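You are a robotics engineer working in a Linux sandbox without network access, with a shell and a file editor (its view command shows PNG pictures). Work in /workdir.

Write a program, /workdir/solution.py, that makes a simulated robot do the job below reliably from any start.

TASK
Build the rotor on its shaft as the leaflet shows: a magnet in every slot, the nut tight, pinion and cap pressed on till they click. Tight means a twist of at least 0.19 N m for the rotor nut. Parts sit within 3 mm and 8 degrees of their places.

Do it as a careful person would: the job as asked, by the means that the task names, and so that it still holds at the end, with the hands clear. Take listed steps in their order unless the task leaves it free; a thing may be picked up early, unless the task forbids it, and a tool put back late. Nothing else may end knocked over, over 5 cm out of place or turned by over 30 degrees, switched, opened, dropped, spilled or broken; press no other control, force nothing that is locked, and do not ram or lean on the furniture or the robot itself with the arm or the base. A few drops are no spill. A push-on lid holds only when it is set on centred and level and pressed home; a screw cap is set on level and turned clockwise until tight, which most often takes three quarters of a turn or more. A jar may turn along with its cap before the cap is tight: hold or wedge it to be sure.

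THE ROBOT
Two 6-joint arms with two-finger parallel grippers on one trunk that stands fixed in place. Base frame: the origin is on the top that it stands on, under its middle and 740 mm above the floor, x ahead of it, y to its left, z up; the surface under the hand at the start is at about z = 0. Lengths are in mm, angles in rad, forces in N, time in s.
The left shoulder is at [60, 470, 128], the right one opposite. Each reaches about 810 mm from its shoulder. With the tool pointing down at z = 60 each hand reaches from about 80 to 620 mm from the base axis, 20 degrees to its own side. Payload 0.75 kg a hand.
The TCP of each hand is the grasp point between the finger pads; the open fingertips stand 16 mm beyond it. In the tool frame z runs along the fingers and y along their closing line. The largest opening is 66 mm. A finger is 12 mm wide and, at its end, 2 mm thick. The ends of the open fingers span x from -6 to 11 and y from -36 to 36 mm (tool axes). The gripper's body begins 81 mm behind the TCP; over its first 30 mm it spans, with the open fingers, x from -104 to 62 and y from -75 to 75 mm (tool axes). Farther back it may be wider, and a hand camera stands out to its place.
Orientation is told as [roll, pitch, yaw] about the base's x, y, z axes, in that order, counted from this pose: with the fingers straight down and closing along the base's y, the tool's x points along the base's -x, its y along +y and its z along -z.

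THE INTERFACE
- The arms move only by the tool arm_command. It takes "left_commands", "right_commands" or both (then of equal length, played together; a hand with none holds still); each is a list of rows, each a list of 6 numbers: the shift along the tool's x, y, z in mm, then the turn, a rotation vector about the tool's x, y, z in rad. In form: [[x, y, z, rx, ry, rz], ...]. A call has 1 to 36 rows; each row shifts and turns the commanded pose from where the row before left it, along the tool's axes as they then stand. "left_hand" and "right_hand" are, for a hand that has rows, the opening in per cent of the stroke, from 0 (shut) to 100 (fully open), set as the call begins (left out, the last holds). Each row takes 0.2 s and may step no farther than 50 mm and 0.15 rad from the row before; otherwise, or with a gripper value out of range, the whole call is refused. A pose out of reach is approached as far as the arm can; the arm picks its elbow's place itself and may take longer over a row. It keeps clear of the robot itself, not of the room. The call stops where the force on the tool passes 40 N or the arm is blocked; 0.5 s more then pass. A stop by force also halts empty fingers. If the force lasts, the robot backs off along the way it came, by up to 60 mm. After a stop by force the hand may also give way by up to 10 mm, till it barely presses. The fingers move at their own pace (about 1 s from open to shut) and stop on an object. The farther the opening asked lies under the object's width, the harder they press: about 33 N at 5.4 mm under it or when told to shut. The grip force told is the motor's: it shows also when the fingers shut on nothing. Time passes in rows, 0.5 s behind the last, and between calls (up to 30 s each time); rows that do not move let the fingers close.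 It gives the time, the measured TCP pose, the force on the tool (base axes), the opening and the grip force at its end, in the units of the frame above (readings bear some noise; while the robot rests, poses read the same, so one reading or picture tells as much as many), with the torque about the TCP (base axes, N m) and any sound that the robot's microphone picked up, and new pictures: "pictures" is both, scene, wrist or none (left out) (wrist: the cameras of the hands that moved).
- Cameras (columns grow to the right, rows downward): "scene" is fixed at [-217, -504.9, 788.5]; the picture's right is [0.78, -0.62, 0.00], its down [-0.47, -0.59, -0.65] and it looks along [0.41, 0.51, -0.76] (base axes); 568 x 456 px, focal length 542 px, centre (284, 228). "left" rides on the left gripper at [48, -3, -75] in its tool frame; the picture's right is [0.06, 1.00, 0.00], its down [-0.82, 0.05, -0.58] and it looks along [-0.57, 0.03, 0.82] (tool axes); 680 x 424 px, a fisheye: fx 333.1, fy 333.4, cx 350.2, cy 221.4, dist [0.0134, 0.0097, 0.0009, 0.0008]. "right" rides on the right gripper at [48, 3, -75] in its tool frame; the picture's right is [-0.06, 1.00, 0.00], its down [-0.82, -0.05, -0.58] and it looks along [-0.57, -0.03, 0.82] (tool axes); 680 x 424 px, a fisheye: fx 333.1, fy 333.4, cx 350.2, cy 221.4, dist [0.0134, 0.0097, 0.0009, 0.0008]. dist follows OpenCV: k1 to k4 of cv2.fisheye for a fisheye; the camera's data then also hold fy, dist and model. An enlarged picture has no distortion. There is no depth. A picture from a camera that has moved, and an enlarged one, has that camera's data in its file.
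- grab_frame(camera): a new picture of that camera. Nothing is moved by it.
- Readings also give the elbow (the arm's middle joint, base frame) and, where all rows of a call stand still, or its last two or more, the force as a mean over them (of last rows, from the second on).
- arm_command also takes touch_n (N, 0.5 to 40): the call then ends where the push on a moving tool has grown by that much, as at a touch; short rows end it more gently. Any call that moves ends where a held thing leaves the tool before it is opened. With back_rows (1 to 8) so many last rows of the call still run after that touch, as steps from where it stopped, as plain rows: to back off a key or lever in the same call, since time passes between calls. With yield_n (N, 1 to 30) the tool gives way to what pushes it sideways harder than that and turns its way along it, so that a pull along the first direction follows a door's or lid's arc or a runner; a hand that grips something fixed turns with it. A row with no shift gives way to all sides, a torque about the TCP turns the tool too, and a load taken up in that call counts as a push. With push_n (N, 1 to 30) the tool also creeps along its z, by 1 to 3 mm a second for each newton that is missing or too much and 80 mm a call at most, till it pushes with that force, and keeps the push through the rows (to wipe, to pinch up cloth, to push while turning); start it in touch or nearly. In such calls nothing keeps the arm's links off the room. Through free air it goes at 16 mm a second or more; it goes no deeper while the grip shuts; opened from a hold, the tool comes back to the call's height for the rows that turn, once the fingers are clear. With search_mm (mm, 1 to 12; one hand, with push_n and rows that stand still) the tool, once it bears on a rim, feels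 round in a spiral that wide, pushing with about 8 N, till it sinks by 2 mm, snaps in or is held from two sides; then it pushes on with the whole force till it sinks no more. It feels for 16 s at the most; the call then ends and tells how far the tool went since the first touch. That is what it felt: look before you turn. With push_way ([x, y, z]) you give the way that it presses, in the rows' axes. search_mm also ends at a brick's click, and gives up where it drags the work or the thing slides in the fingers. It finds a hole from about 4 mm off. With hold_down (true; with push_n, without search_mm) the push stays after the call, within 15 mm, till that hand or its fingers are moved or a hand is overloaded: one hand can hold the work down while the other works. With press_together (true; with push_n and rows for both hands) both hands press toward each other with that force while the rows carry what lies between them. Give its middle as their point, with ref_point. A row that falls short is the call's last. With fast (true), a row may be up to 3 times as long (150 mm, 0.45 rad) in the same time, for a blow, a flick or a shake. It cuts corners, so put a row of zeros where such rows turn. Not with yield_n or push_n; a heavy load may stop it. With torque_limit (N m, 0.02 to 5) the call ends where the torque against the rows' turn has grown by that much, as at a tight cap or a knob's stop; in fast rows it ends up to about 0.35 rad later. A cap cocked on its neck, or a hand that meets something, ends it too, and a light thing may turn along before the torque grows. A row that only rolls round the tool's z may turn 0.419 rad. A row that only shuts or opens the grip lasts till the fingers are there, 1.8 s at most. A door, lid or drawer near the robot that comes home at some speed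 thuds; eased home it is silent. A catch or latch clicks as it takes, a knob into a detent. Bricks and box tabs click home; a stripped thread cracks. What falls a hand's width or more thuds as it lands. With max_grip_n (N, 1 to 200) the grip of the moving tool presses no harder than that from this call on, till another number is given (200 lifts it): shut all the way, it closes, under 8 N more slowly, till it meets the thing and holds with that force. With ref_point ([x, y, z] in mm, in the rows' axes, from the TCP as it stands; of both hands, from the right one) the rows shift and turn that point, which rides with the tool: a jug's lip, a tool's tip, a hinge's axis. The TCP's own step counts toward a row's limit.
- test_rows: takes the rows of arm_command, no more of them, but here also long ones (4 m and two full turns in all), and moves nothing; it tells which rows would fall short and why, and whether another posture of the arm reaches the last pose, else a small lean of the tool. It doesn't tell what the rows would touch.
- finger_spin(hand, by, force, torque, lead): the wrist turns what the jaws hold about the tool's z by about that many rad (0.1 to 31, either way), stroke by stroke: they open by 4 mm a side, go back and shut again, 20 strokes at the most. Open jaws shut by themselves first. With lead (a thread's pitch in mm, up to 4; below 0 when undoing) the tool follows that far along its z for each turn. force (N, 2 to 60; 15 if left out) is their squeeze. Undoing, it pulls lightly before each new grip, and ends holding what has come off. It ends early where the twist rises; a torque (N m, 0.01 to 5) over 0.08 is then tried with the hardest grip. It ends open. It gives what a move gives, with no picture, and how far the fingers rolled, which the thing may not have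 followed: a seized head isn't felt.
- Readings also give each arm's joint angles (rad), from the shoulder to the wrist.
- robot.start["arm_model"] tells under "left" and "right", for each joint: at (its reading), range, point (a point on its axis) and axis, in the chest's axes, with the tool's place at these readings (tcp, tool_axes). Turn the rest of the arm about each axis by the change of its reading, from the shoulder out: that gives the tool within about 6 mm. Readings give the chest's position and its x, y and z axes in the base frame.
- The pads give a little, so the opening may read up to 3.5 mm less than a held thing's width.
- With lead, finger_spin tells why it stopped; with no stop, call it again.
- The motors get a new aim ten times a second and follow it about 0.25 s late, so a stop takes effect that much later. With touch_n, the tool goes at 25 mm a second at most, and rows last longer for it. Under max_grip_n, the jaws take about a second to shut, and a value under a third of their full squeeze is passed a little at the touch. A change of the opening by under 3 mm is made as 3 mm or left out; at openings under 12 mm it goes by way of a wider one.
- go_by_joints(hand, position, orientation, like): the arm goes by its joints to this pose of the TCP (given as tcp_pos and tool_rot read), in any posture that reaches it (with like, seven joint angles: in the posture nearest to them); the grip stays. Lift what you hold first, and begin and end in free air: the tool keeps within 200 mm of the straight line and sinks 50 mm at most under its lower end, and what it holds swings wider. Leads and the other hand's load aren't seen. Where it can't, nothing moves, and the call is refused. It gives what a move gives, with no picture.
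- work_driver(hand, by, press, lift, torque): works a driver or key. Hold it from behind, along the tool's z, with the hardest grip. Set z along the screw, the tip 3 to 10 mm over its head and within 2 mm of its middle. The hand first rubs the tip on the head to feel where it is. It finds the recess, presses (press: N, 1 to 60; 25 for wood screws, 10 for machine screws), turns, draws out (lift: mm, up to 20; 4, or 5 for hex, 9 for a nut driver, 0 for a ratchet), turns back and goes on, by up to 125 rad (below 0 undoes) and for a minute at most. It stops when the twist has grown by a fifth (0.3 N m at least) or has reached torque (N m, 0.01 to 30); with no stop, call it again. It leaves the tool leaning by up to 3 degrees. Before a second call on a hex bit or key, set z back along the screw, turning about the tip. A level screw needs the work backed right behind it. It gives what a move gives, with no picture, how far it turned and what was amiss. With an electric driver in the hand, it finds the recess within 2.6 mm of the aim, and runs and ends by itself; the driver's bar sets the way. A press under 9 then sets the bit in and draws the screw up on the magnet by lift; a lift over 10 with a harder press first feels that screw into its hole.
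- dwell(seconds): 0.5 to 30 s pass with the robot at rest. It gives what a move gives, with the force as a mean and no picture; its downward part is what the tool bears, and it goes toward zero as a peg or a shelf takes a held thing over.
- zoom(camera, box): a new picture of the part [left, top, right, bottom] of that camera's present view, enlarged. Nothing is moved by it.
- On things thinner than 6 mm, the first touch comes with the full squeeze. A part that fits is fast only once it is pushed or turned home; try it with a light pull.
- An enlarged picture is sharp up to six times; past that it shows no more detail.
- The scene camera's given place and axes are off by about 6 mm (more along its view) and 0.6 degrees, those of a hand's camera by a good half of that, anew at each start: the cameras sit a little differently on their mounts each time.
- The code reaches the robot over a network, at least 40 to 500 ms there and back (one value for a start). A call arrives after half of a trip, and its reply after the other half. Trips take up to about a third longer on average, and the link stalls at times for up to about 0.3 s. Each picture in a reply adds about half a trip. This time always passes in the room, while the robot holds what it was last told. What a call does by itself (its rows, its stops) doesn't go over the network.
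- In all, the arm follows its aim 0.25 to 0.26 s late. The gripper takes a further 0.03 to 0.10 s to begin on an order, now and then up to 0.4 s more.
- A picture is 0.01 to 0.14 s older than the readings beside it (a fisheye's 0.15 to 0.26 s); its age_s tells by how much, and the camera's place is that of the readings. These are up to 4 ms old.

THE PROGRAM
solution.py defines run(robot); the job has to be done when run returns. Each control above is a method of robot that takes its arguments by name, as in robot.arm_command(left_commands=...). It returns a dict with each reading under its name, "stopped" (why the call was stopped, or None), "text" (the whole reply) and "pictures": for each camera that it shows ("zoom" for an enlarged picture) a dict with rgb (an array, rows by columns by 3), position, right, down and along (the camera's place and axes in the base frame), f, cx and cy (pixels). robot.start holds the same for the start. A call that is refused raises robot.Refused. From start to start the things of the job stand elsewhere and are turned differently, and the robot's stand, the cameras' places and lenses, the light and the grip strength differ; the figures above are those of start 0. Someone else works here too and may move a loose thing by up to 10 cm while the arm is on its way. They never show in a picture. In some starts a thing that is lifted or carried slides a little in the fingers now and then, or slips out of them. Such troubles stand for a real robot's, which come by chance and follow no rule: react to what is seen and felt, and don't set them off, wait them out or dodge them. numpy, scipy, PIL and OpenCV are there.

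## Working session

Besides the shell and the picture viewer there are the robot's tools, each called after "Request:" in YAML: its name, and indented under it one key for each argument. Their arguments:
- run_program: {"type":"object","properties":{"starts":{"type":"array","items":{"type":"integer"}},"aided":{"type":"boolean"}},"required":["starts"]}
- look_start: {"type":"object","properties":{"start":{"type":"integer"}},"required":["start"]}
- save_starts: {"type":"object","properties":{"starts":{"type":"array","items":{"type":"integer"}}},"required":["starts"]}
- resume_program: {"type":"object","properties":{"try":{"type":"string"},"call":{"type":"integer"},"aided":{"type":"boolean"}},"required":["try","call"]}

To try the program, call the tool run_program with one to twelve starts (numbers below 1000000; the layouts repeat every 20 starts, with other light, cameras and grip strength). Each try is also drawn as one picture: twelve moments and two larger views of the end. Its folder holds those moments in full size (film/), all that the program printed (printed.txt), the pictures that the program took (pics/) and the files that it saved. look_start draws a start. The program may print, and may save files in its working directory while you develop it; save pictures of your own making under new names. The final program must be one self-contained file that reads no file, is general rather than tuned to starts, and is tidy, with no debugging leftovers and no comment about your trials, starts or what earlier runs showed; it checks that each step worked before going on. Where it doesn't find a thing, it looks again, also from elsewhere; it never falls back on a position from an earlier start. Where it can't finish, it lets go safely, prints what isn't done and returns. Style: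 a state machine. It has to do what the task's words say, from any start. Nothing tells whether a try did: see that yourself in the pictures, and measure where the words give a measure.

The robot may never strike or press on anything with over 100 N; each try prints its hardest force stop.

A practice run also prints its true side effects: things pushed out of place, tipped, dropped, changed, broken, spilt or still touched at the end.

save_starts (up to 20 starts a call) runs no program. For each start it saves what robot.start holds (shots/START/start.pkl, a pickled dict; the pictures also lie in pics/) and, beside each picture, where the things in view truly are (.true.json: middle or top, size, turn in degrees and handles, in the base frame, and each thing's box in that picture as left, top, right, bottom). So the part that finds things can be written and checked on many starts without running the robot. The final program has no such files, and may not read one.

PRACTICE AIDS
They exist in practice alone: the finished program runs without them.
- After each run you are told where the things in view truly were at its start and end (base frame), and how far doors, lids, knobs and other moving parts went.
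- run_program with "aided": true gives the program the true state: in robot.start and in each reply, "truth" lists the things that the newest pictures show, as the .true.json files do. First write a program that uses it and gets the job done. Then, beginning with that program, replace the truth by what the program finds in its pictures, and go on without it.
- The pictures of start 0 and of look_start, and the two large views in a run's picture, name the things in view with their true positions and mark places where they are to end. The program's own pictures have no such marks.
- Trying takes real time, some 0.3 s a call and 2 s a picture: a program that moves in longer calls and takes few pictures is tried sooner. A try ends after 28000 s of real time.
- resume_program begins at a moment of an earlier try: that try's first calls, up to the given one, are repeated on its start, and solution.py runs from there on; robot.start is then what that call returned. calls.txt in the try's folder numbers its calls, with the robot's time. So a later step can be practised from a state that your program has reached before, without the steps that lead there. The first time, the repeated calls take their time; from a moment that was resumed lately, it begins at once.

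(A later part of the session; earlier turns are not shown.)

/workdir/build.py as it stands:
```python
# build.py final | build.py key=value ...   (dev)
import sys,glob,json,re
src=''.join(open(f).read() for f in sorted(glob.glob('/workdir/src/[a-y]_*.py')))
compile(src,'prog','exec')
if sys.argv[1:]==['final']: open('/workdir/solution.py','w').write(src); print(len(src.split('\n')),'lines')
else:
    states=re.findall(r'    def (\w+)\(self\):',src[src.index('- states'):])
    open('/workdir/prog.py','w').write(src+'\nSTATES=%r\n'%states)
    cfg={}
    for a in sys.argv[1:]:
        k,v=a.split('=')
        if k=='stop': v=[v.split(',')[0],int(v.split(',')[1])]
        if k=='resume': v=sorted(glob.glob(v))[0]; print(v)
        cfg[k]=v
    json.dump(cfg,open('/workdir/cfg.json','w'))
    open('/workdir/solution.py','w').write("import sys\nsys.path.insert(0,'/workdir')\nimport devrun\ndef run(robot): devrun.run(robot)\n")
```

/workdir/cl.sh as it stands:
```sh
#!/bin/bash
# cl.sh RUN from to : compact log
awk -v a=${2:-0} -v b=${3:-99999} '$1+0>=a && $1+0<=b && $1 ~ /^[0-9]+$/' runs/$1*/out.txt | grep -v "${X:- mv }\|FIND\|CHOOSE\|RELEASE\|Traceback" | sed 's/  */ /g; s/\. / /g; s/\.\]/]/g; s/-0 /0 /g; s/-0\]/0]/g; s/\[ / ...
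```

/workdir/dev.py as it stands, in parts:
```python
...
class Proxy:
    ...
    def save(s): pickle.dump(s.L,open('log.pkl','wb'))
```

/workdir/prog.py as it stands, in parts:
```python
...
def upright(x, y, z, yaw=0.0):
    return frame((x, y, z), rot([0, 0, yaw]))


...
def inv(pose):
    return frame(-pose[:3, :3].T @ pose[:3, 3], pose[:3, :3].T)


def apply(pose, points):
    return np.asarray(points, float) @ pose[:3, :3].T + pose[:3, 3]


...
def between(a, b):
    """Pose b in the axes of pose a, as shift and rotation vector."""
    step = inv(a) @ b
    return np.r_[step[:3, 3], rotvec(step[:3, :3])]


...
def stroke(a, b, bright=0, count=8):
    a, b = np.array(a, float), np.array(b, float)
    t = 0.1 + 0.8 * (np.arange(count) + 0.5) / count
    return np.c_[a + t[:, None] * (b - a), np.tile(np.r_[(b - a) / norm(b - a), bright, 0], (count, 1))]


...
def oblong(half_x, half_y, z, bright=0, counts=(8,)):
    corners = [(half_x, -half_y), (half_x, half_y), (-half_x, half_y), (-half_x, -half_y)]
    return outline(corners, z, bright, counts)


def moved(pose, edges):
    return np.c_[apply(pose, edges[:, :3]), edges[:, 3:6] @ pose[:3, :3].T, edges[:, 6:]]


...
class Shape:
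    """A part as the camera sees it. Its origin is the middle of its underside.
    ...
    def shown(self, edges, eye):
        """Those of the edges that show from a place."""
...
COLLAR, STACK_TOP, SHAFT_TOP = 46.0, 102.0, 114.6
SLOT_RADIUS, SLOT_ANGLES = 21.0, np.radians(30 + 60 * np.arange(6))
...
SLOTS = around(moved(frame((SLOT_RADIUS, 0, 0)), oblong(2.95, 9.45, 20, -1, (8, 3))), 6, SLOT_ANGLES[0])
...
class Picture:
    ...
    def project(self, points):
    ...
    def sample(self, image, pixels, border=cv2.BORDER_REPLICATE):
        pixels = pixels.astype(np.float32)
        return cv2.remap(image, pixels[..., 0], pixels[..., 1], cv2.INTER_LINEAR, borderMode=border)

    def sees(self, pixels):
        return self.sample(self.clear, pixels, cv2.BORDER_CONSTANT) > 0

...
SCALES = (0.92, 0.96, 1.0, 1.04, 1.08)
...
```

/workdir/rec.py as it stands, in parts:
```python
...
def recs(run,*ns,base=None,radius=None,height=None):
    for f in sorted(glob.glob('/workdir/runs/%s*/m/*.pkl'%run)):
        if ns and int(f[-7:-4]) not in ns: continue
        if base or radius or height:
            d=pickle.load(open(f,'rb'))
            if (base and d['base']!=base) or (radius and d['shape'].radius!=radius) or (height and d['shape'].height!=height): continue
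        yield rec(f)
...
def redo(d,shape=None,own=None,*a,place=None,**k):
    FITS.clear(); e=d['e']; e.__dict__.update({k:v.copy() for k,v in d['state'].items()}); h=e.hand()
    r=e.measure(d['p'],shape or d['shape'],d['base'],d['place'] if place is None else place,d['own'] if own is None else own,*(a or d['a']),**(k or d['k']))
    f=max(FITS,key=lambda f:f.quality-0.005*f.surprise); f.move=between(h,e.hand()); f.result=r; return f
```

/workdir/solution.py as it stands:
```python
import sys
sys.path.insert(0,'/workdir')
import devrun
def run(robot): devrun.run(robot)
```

```bash
cd /workdir && W=200 ./cl.sh 030; tail -5 runs/030*/out.txt | grep -v '^ *[0-9]'
```

```text
 496 0.0 ENTER 18 bearing
 505 959.6 see 001 l hand r15 q0.91 v0.85 s2 hand[0 0 0 0 0 0] own[-0.2 0 0.4 0.3 -2.1 -2.9]
 505 959.6 see 002 l fixture r59 q0.95 v0.51 s11 hand[0.7 0.2 -0.3 -3.7 2.2 0.4] own[0 0 0 0 0.2 0 ]
 510 966.1 see 003 l hand r15 q0.93 v0.85 s0 hand[0 0 0 0 0 0] own[0 0 0 0.2 -0.5 -2.1]
 510 966.1 see 004 l fixture r59 q0.96 v0.52 s2 hand[0 0.3 -0.1 -0.5 0.6 -0.2] own[0 0 0 0 0.2 0 ]
 511 968.7 = miss [0.14 -0.11]
 511 968.7 = sunk 1.306
 511 968.7 LOWER 18 bearing
 514 974.1 see 005 l hand r15 q0.74 v0.85 s10 FAIL
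 514 974.1 see 006 l hand r15 q0.90 v0.83 s1 hand[0 0 0 0 0 0] own[-0.2 0.1 1.3 5.4 36.7 -12 ]
 514 974.1 see 007 l fixture r59 q0.92 v0.39 s4 hand[-0.2 -0.4 0 0.7 -0.1 -2.2] own[0 0 0 -0.1 -0.2 0 ]
 514 974.1 = short 5.357
 514 974.1 = note [0.98 0.95 6.54 -0.01 -0.03 -2.37]
 515 975.3 INSPECT 18 bearing
 517 977.3 see 008 l fixture r15 q0.91 v1.00 s14 hand[-0.1 -0.1 -0.4 -0.2 0.6 0 ] own[0 0 5.7 -23.8 2.5 0 ]
 517 977.3 = check [-0.01 -0.03 5.74 -0.02 0 0 ]
 517 977.3 PRESS 18 bearing
 525 992.0 = note [0.93 0.42 1.89 0 0 0 ]
 525 992.0 INSPECT 18 bearing
 527 994.0 see 009 l fixture r15 q0.94 v0.92 s1 hand[0 0.4 -1 0.1 1.9 0.7] own[0 0 1.6 -1.7 0.9 0 ]
 527 994.0 = check [0.02 0 1.6 0 0 0 ]
 527 994.0 PRESS 18 bearing
 538 1012.3 = note [0.13 0.67 -1.72 0 0 0 ]
 538 1012.3 INSPECT 18 bearing
 540 1014.2 see 010 l fixture r15 q0.93 v0.89 s0 hand[0 0 0.4 -0.2 -0.9 0.1] own[0 0 -0.7 -2.6 1.3 0 ]
 540 1014.2 = check [0.01 -0.04 -0.73 0 0 0 ]
 543 1024.0 see 011 r bench r8.5 q1.00 v1.00 s0 hand[0.2 0 0.2 -0.3 -0.7 -0.3] own[2.6 2.5 0 0 -0.2 0 ]
 543 1024.0 PICK 19 cap
 549 1033.6 see 012 r hand r8.5 q0.97 v0.63 s0 hand[0 -0.1 0 -0.1 0 0 ] own[0.1 0 0.2 0 -0.4 0 ]
 549 1033.6 CARRY 19 cap
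 551 1041.0 see 013 r hand r8.5 q0.95 v0.61 s0 hand[0 0 0 0 0 0] own[0 0 0.1 -0.1 -0.3 0 ]
 551 1041.0 see 014 r fixture r59 q0.97 v0.92 s0 hand[0 -0.1 -0.5 0 0.7 -0.6] own[0 0 0 0 0 0]
 551 1041.0 ENTER 19 cap
 556 1047.9 see 015 r hand r8.5 q0.95 v0.61 s0 hand[0 0 0 0 0 0] own[0 0 0 -0.1 -0.1 0 ]
 556 1047.9 see 016 r fixture r59 q0.99 v0.69 s1 hand[0.3 0 -0.1 -0.1 0.4 0.2] own[0 0 0 0 0 0]
 557 1050.5 = miss [0.56 0.21]
 557 1050.5 = sunk 7.205
 557 1050.5 LOWER 19 cap
 560 1054.0 see 017 r hand r8.5 q0.89 v0.61 s0 hand[0 0 0 0 0 0] own[0 0 0 -0.1 0 0 ]
 560 1054.0 see 018 r fixture r59 q0.98 v0.69 s0 hand[0 -0.1 0.1 -0.2 0.2 0.2] own[0 0 0 0 0 0]
 560 1054.0 = short 0.805
 560 1054.0 = note [0.2 -0.11 0.81 0 0 1.58]
 561 1055.2 INSPECT 19 cap
 563 1057.2 see 019 r fixture r8.5 q1.00 v1.00 s1 hand[-0.1 -0.2 -0.3 -1 0.9 -0.1] own[0 -0.1 0.9 1.6 -0.8 0 ]
 563 1057.2 = check [-0.02 -0.09 0.88 0 0 0 ]
 563 1057.2 PRESS 19 cap
 572 1072.0 = note [0.73 0.08 1.2 0 0 0 ]
 572 1072.0 INSPECT 19 cap
 574 1074.0 see 020 r fixture r8.5 q0.98 v0.81 s3 hand[0.1 0.5 0 1.3 -1 0.6] own[0 0.3 0.7 -4 0.5 0 ]
 574 1074.0 = check [0 0.26 0.7 0 0 0 ]
 574 1074.0 PRESS 19 cap
 584 1091.3 TEXT arm_command None heard: snap
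 585 1092.0 = note [-0.14 -0.2 4.93 0 0 0 ]
 585 1092.0 INSPECT 19 cap
 587 1094.0 see 021 r fixture r8.5 q0.98 v0.79 s1 hand[-0.1 -0.3 0 -0.8 0.7 -0.2] own[0 -0.2 -0.2 3 -1.2 0 ]
 587 1094.0 = check [-0.01 -0.18 -0.21 0 0 0 ]
 587 1094.0 FINISH 20 
```

View /workdir/runs/030_start21/film.png

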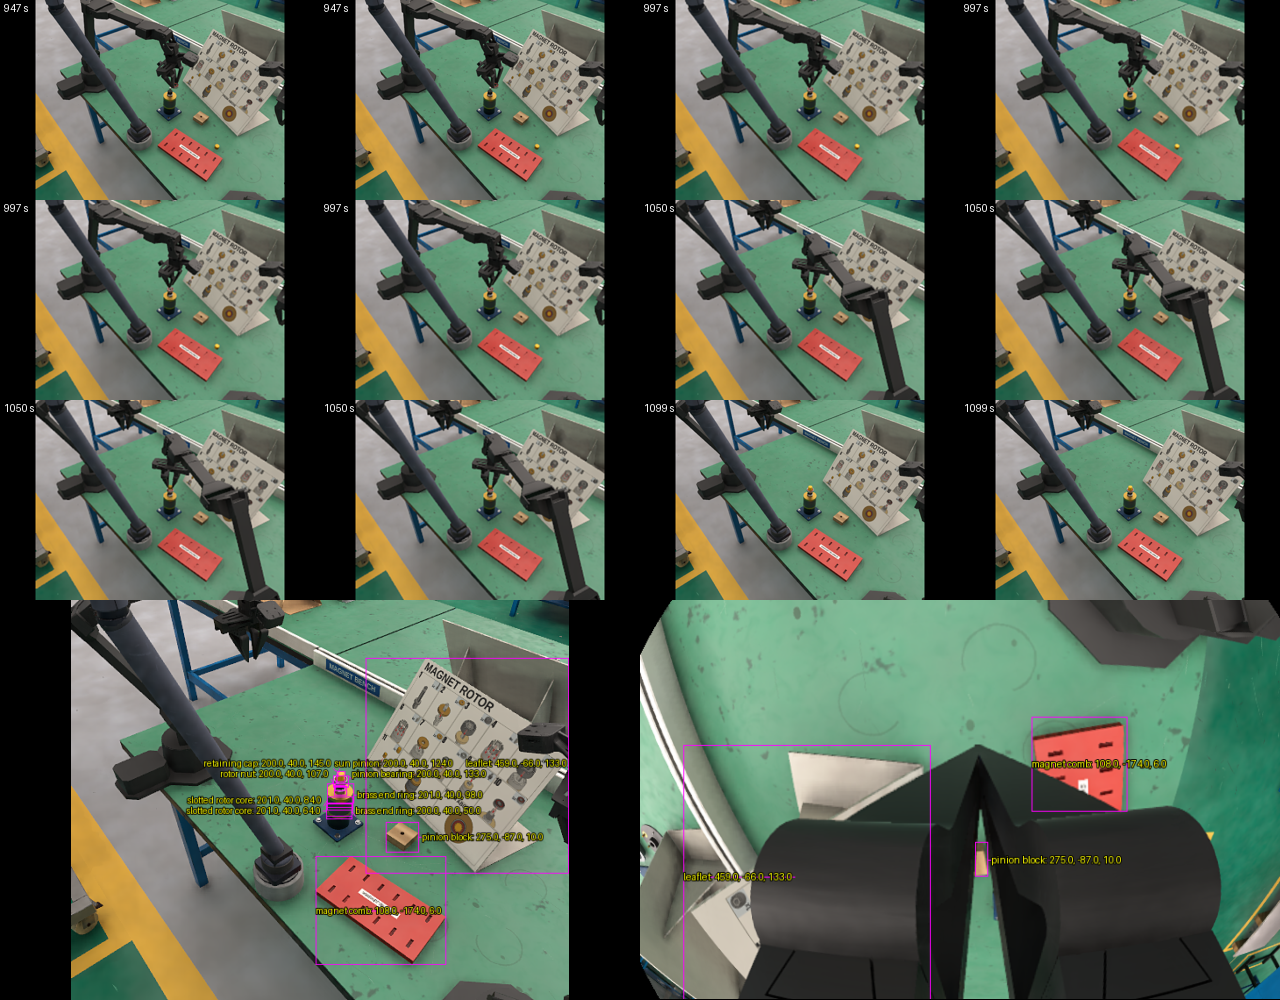

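```bash
cd /workdir && python3 build.py && cp src/h_job.py /tmp/h_job_v1.py; echo ok
```

```text
ok
```

```bash
cd /workdir
python3 - <<'EOF'
from rec import *
ims=[]
for run in ('020_start21','019','018','017'):
    L=[d for d in recs(run,base='fixture',radius=10)]
    print(run,len(L),[ (d['f'].split('/')[-3][-2:],d['r'] is not None) for d in L][:40])
    for d in L[::max(1,len(L)//4)][:4]: ims.append(cv2.resize(d['p'].rgb,(330,330),interpolation=cv2.INTER_AREA))
save(ims[:12],'/tmp/a.png',4)
EOF
```

```text
020_start21 12 [('21', True), ('21', True), ('21', True), ('21', True), ('21', True), ('21', True), ('21', True), ('21', True), ('21', True), ('21', True), ('21', True), ('21', True)]
019 0 []
018 2 [('21', True), ('22', True)]
017 0 []
```

View /tmp/a.png

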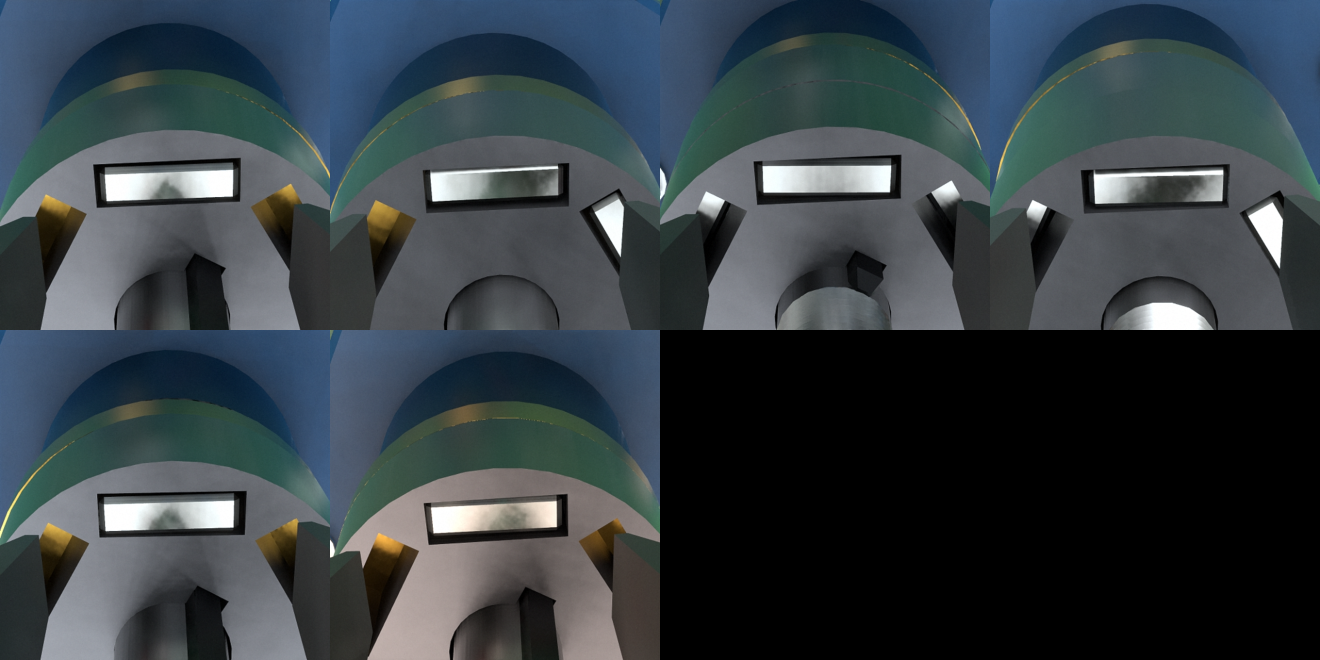

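```bash
cd /workdir && python3 - <<'EOF'
from rec import *
for br in (1,0):
  TOP=Shape(10,20,np.pi,[oblong(1.8,8.3,20,br,(14,8))],grain=0.3)
  out=[];emp=[]
  for d in list(recs('020_start21',base='fixture',radius=10))+list(recs('018',base='fixture',radius=10)):
    f=redo(d,TOP,[0.4,0.4,2,0.02,0.02,0.03],2.5,0,SCALES,0.6); out.append('%.2f/%.1f'%(f.quality,between(d['place'],f.result)[2] if f.result is not None else 99))
  print(out)
  # empty slots: in look_at_core pictures
  k=0
  for d in recs('020_start21',base='fixture',radius=28,height=20):
    if d['r'] is None or d['own'][2]>1: continue
    filled=6-(len(d['shape'].face)-72)//(len(SLOTS)//6)
    for s in range(6):
        if s!=5 or filled==5: continue
        pl=d['r']@upright(0,0,0,SLOT_ANGLES[s])@upright(21,0,0)
        f=redo(d,TOP,[0.4,0.4,2,0.02,0.02,0.03],2.5,0,SCALES,0.6,place=pl); emp.append('%.2f(%.1f)'%(f.quality,f.seen))
  print(emp)
EOF
```

```text
['1.00/0.4', '0.98/0.3', '1.00/-0.1', '0.91/3.0', '0.91/2.5', '1.00/0.7', '1.00/0.1', '1.00/0.3', '0.84/0.2', '0.70/0.3', '0.93/1.6', '1.00/-0.2', '1.00/0.3', '1.00/0.4']
['0.39(0.5)', '0.00(0.0)', '0.00(0.0)', '0.00(0.0)', '0.27(1.0)', '0.34(1.0)', '0.42(0.8)', '0.34(1.0)', '0.00(0.0)', '0.00(0.0)', '0.70(0.5)', '0.00(0.0)', '0.91(0.2)', '0.59(0.5)', '0.73(0.3)', '0.91(0.2)', '0.60(0.3)', '0.00(0.0)', '0.00(0.0)', '0.16(1.0)', '0.25(1.0)', '0.00(0.0)', '0.00(0.0)', '0.79(0.3)', '0.00(0.0)']
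['1.00/0.4', '0.98/0.3', '1.00/-0.1', '0.98/-0.2', '0.93/-0.1', '1.00/0.7', '1.00/0.1', '1.00/0.3', '0.95/0.1', '0.98/0.5', '0.86/-0.9', '1.00/-0.2', '1.00/0.3', '1.00/0.4']
['0.85(0.5)', '0.88(0.4)', '0.60(0.2)', '0.00(0.0)', '0.48(1.0)', '0.36(1.0)', '0.43(1.0)', '0.52(1.0)', '0.00(0.0)', '1.00(0.3)', '0.80(0.5)', '0.00(0.0)', '1.00(0.2)', '0.80(0.3)', '0.80(0.3)', '1.00(0.2)', '0.93(0.3)', '0.00(0.0)', '0.00(0.0)', '0.64(1.0)', '0.59(1.0)', '1.00(0.2)', '1.00(0.2)', '0.93(0.3)', '0.00(0.0)']
```

```bash
cd /workdir && python3 - <<'EOF'
from rec import *
import glob
for run in sorted(glob.glob('runs/01[2-9]*')+glob.glob('runs/020*'))[::2]:
    name=run.split('/')[-1]
    L=[d for d in recs(name,*range(1,14),base='fixture',radius=59) if d['r'] is not None]
    for side in('right','left'):
        rows=[]
        for d in [d for d in L if d['side']==side][:4]:
            p=d['p']; T=d['pose']; eye=inv(T)[:3,3]; row=[]
            for k in range(4):
                E=moved(upright(0,0,0,k*np.pi/2),np.vstack([stroke((10,y,50),(10,y,98),0,10) for y in(-1,1)]))
                E=Shape(1,1,0,[E],posts=[(8.5,0,SHAFT_TOP)]).shown(E,eye)
                px=p.project(apply(T,E[:,:3]))[None]
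                row.append(np.median(p.sample(p.smooth,px)[p.sees(px)].max(-1)) if len(E)>5 and p.sees(px).sum()>5 else np.nan)
            rows.append(row)
        if rows: print(name,side[0],' | '.join(' '.join('%3.0f'%v for v in r) for r in rows))
EOF
```

```text
015_start0 r  53  70 121 nan |  38  68 nan 186 | nan 248 136  84 |  54  80  74 nan
015_start0 l  60 nan  92  76 |  43 199 nan  97 | nan 124 123 202 |  51 nan  67  87
017_start3 r  70  90 148 nan |  50 110 nan 220 | nan 173 152  67 |  63  97  88 nan
017_start3 l  57 nan  99  84 |  54 204 nan 100 | nan  95 149 173 |  58 nan 120  95
018_start21 r  55 116 118 nan |  43 158 nan 253 | nan 160 127 138 |  56  87  90 nan
018_start21 l  55 nan  93  86 |  49 248 nan 157 | nan 158 130 173 |  64 nan  83 105
020_start23 r  53  66 114 nan |  36  98 nan 185 | nan 197 118 103 |  56  80  89 nan
020_start23 l  64 nan 100  93 |  59 248 nan  99 | nan  93 149 228 |  66 nan 102 115
```

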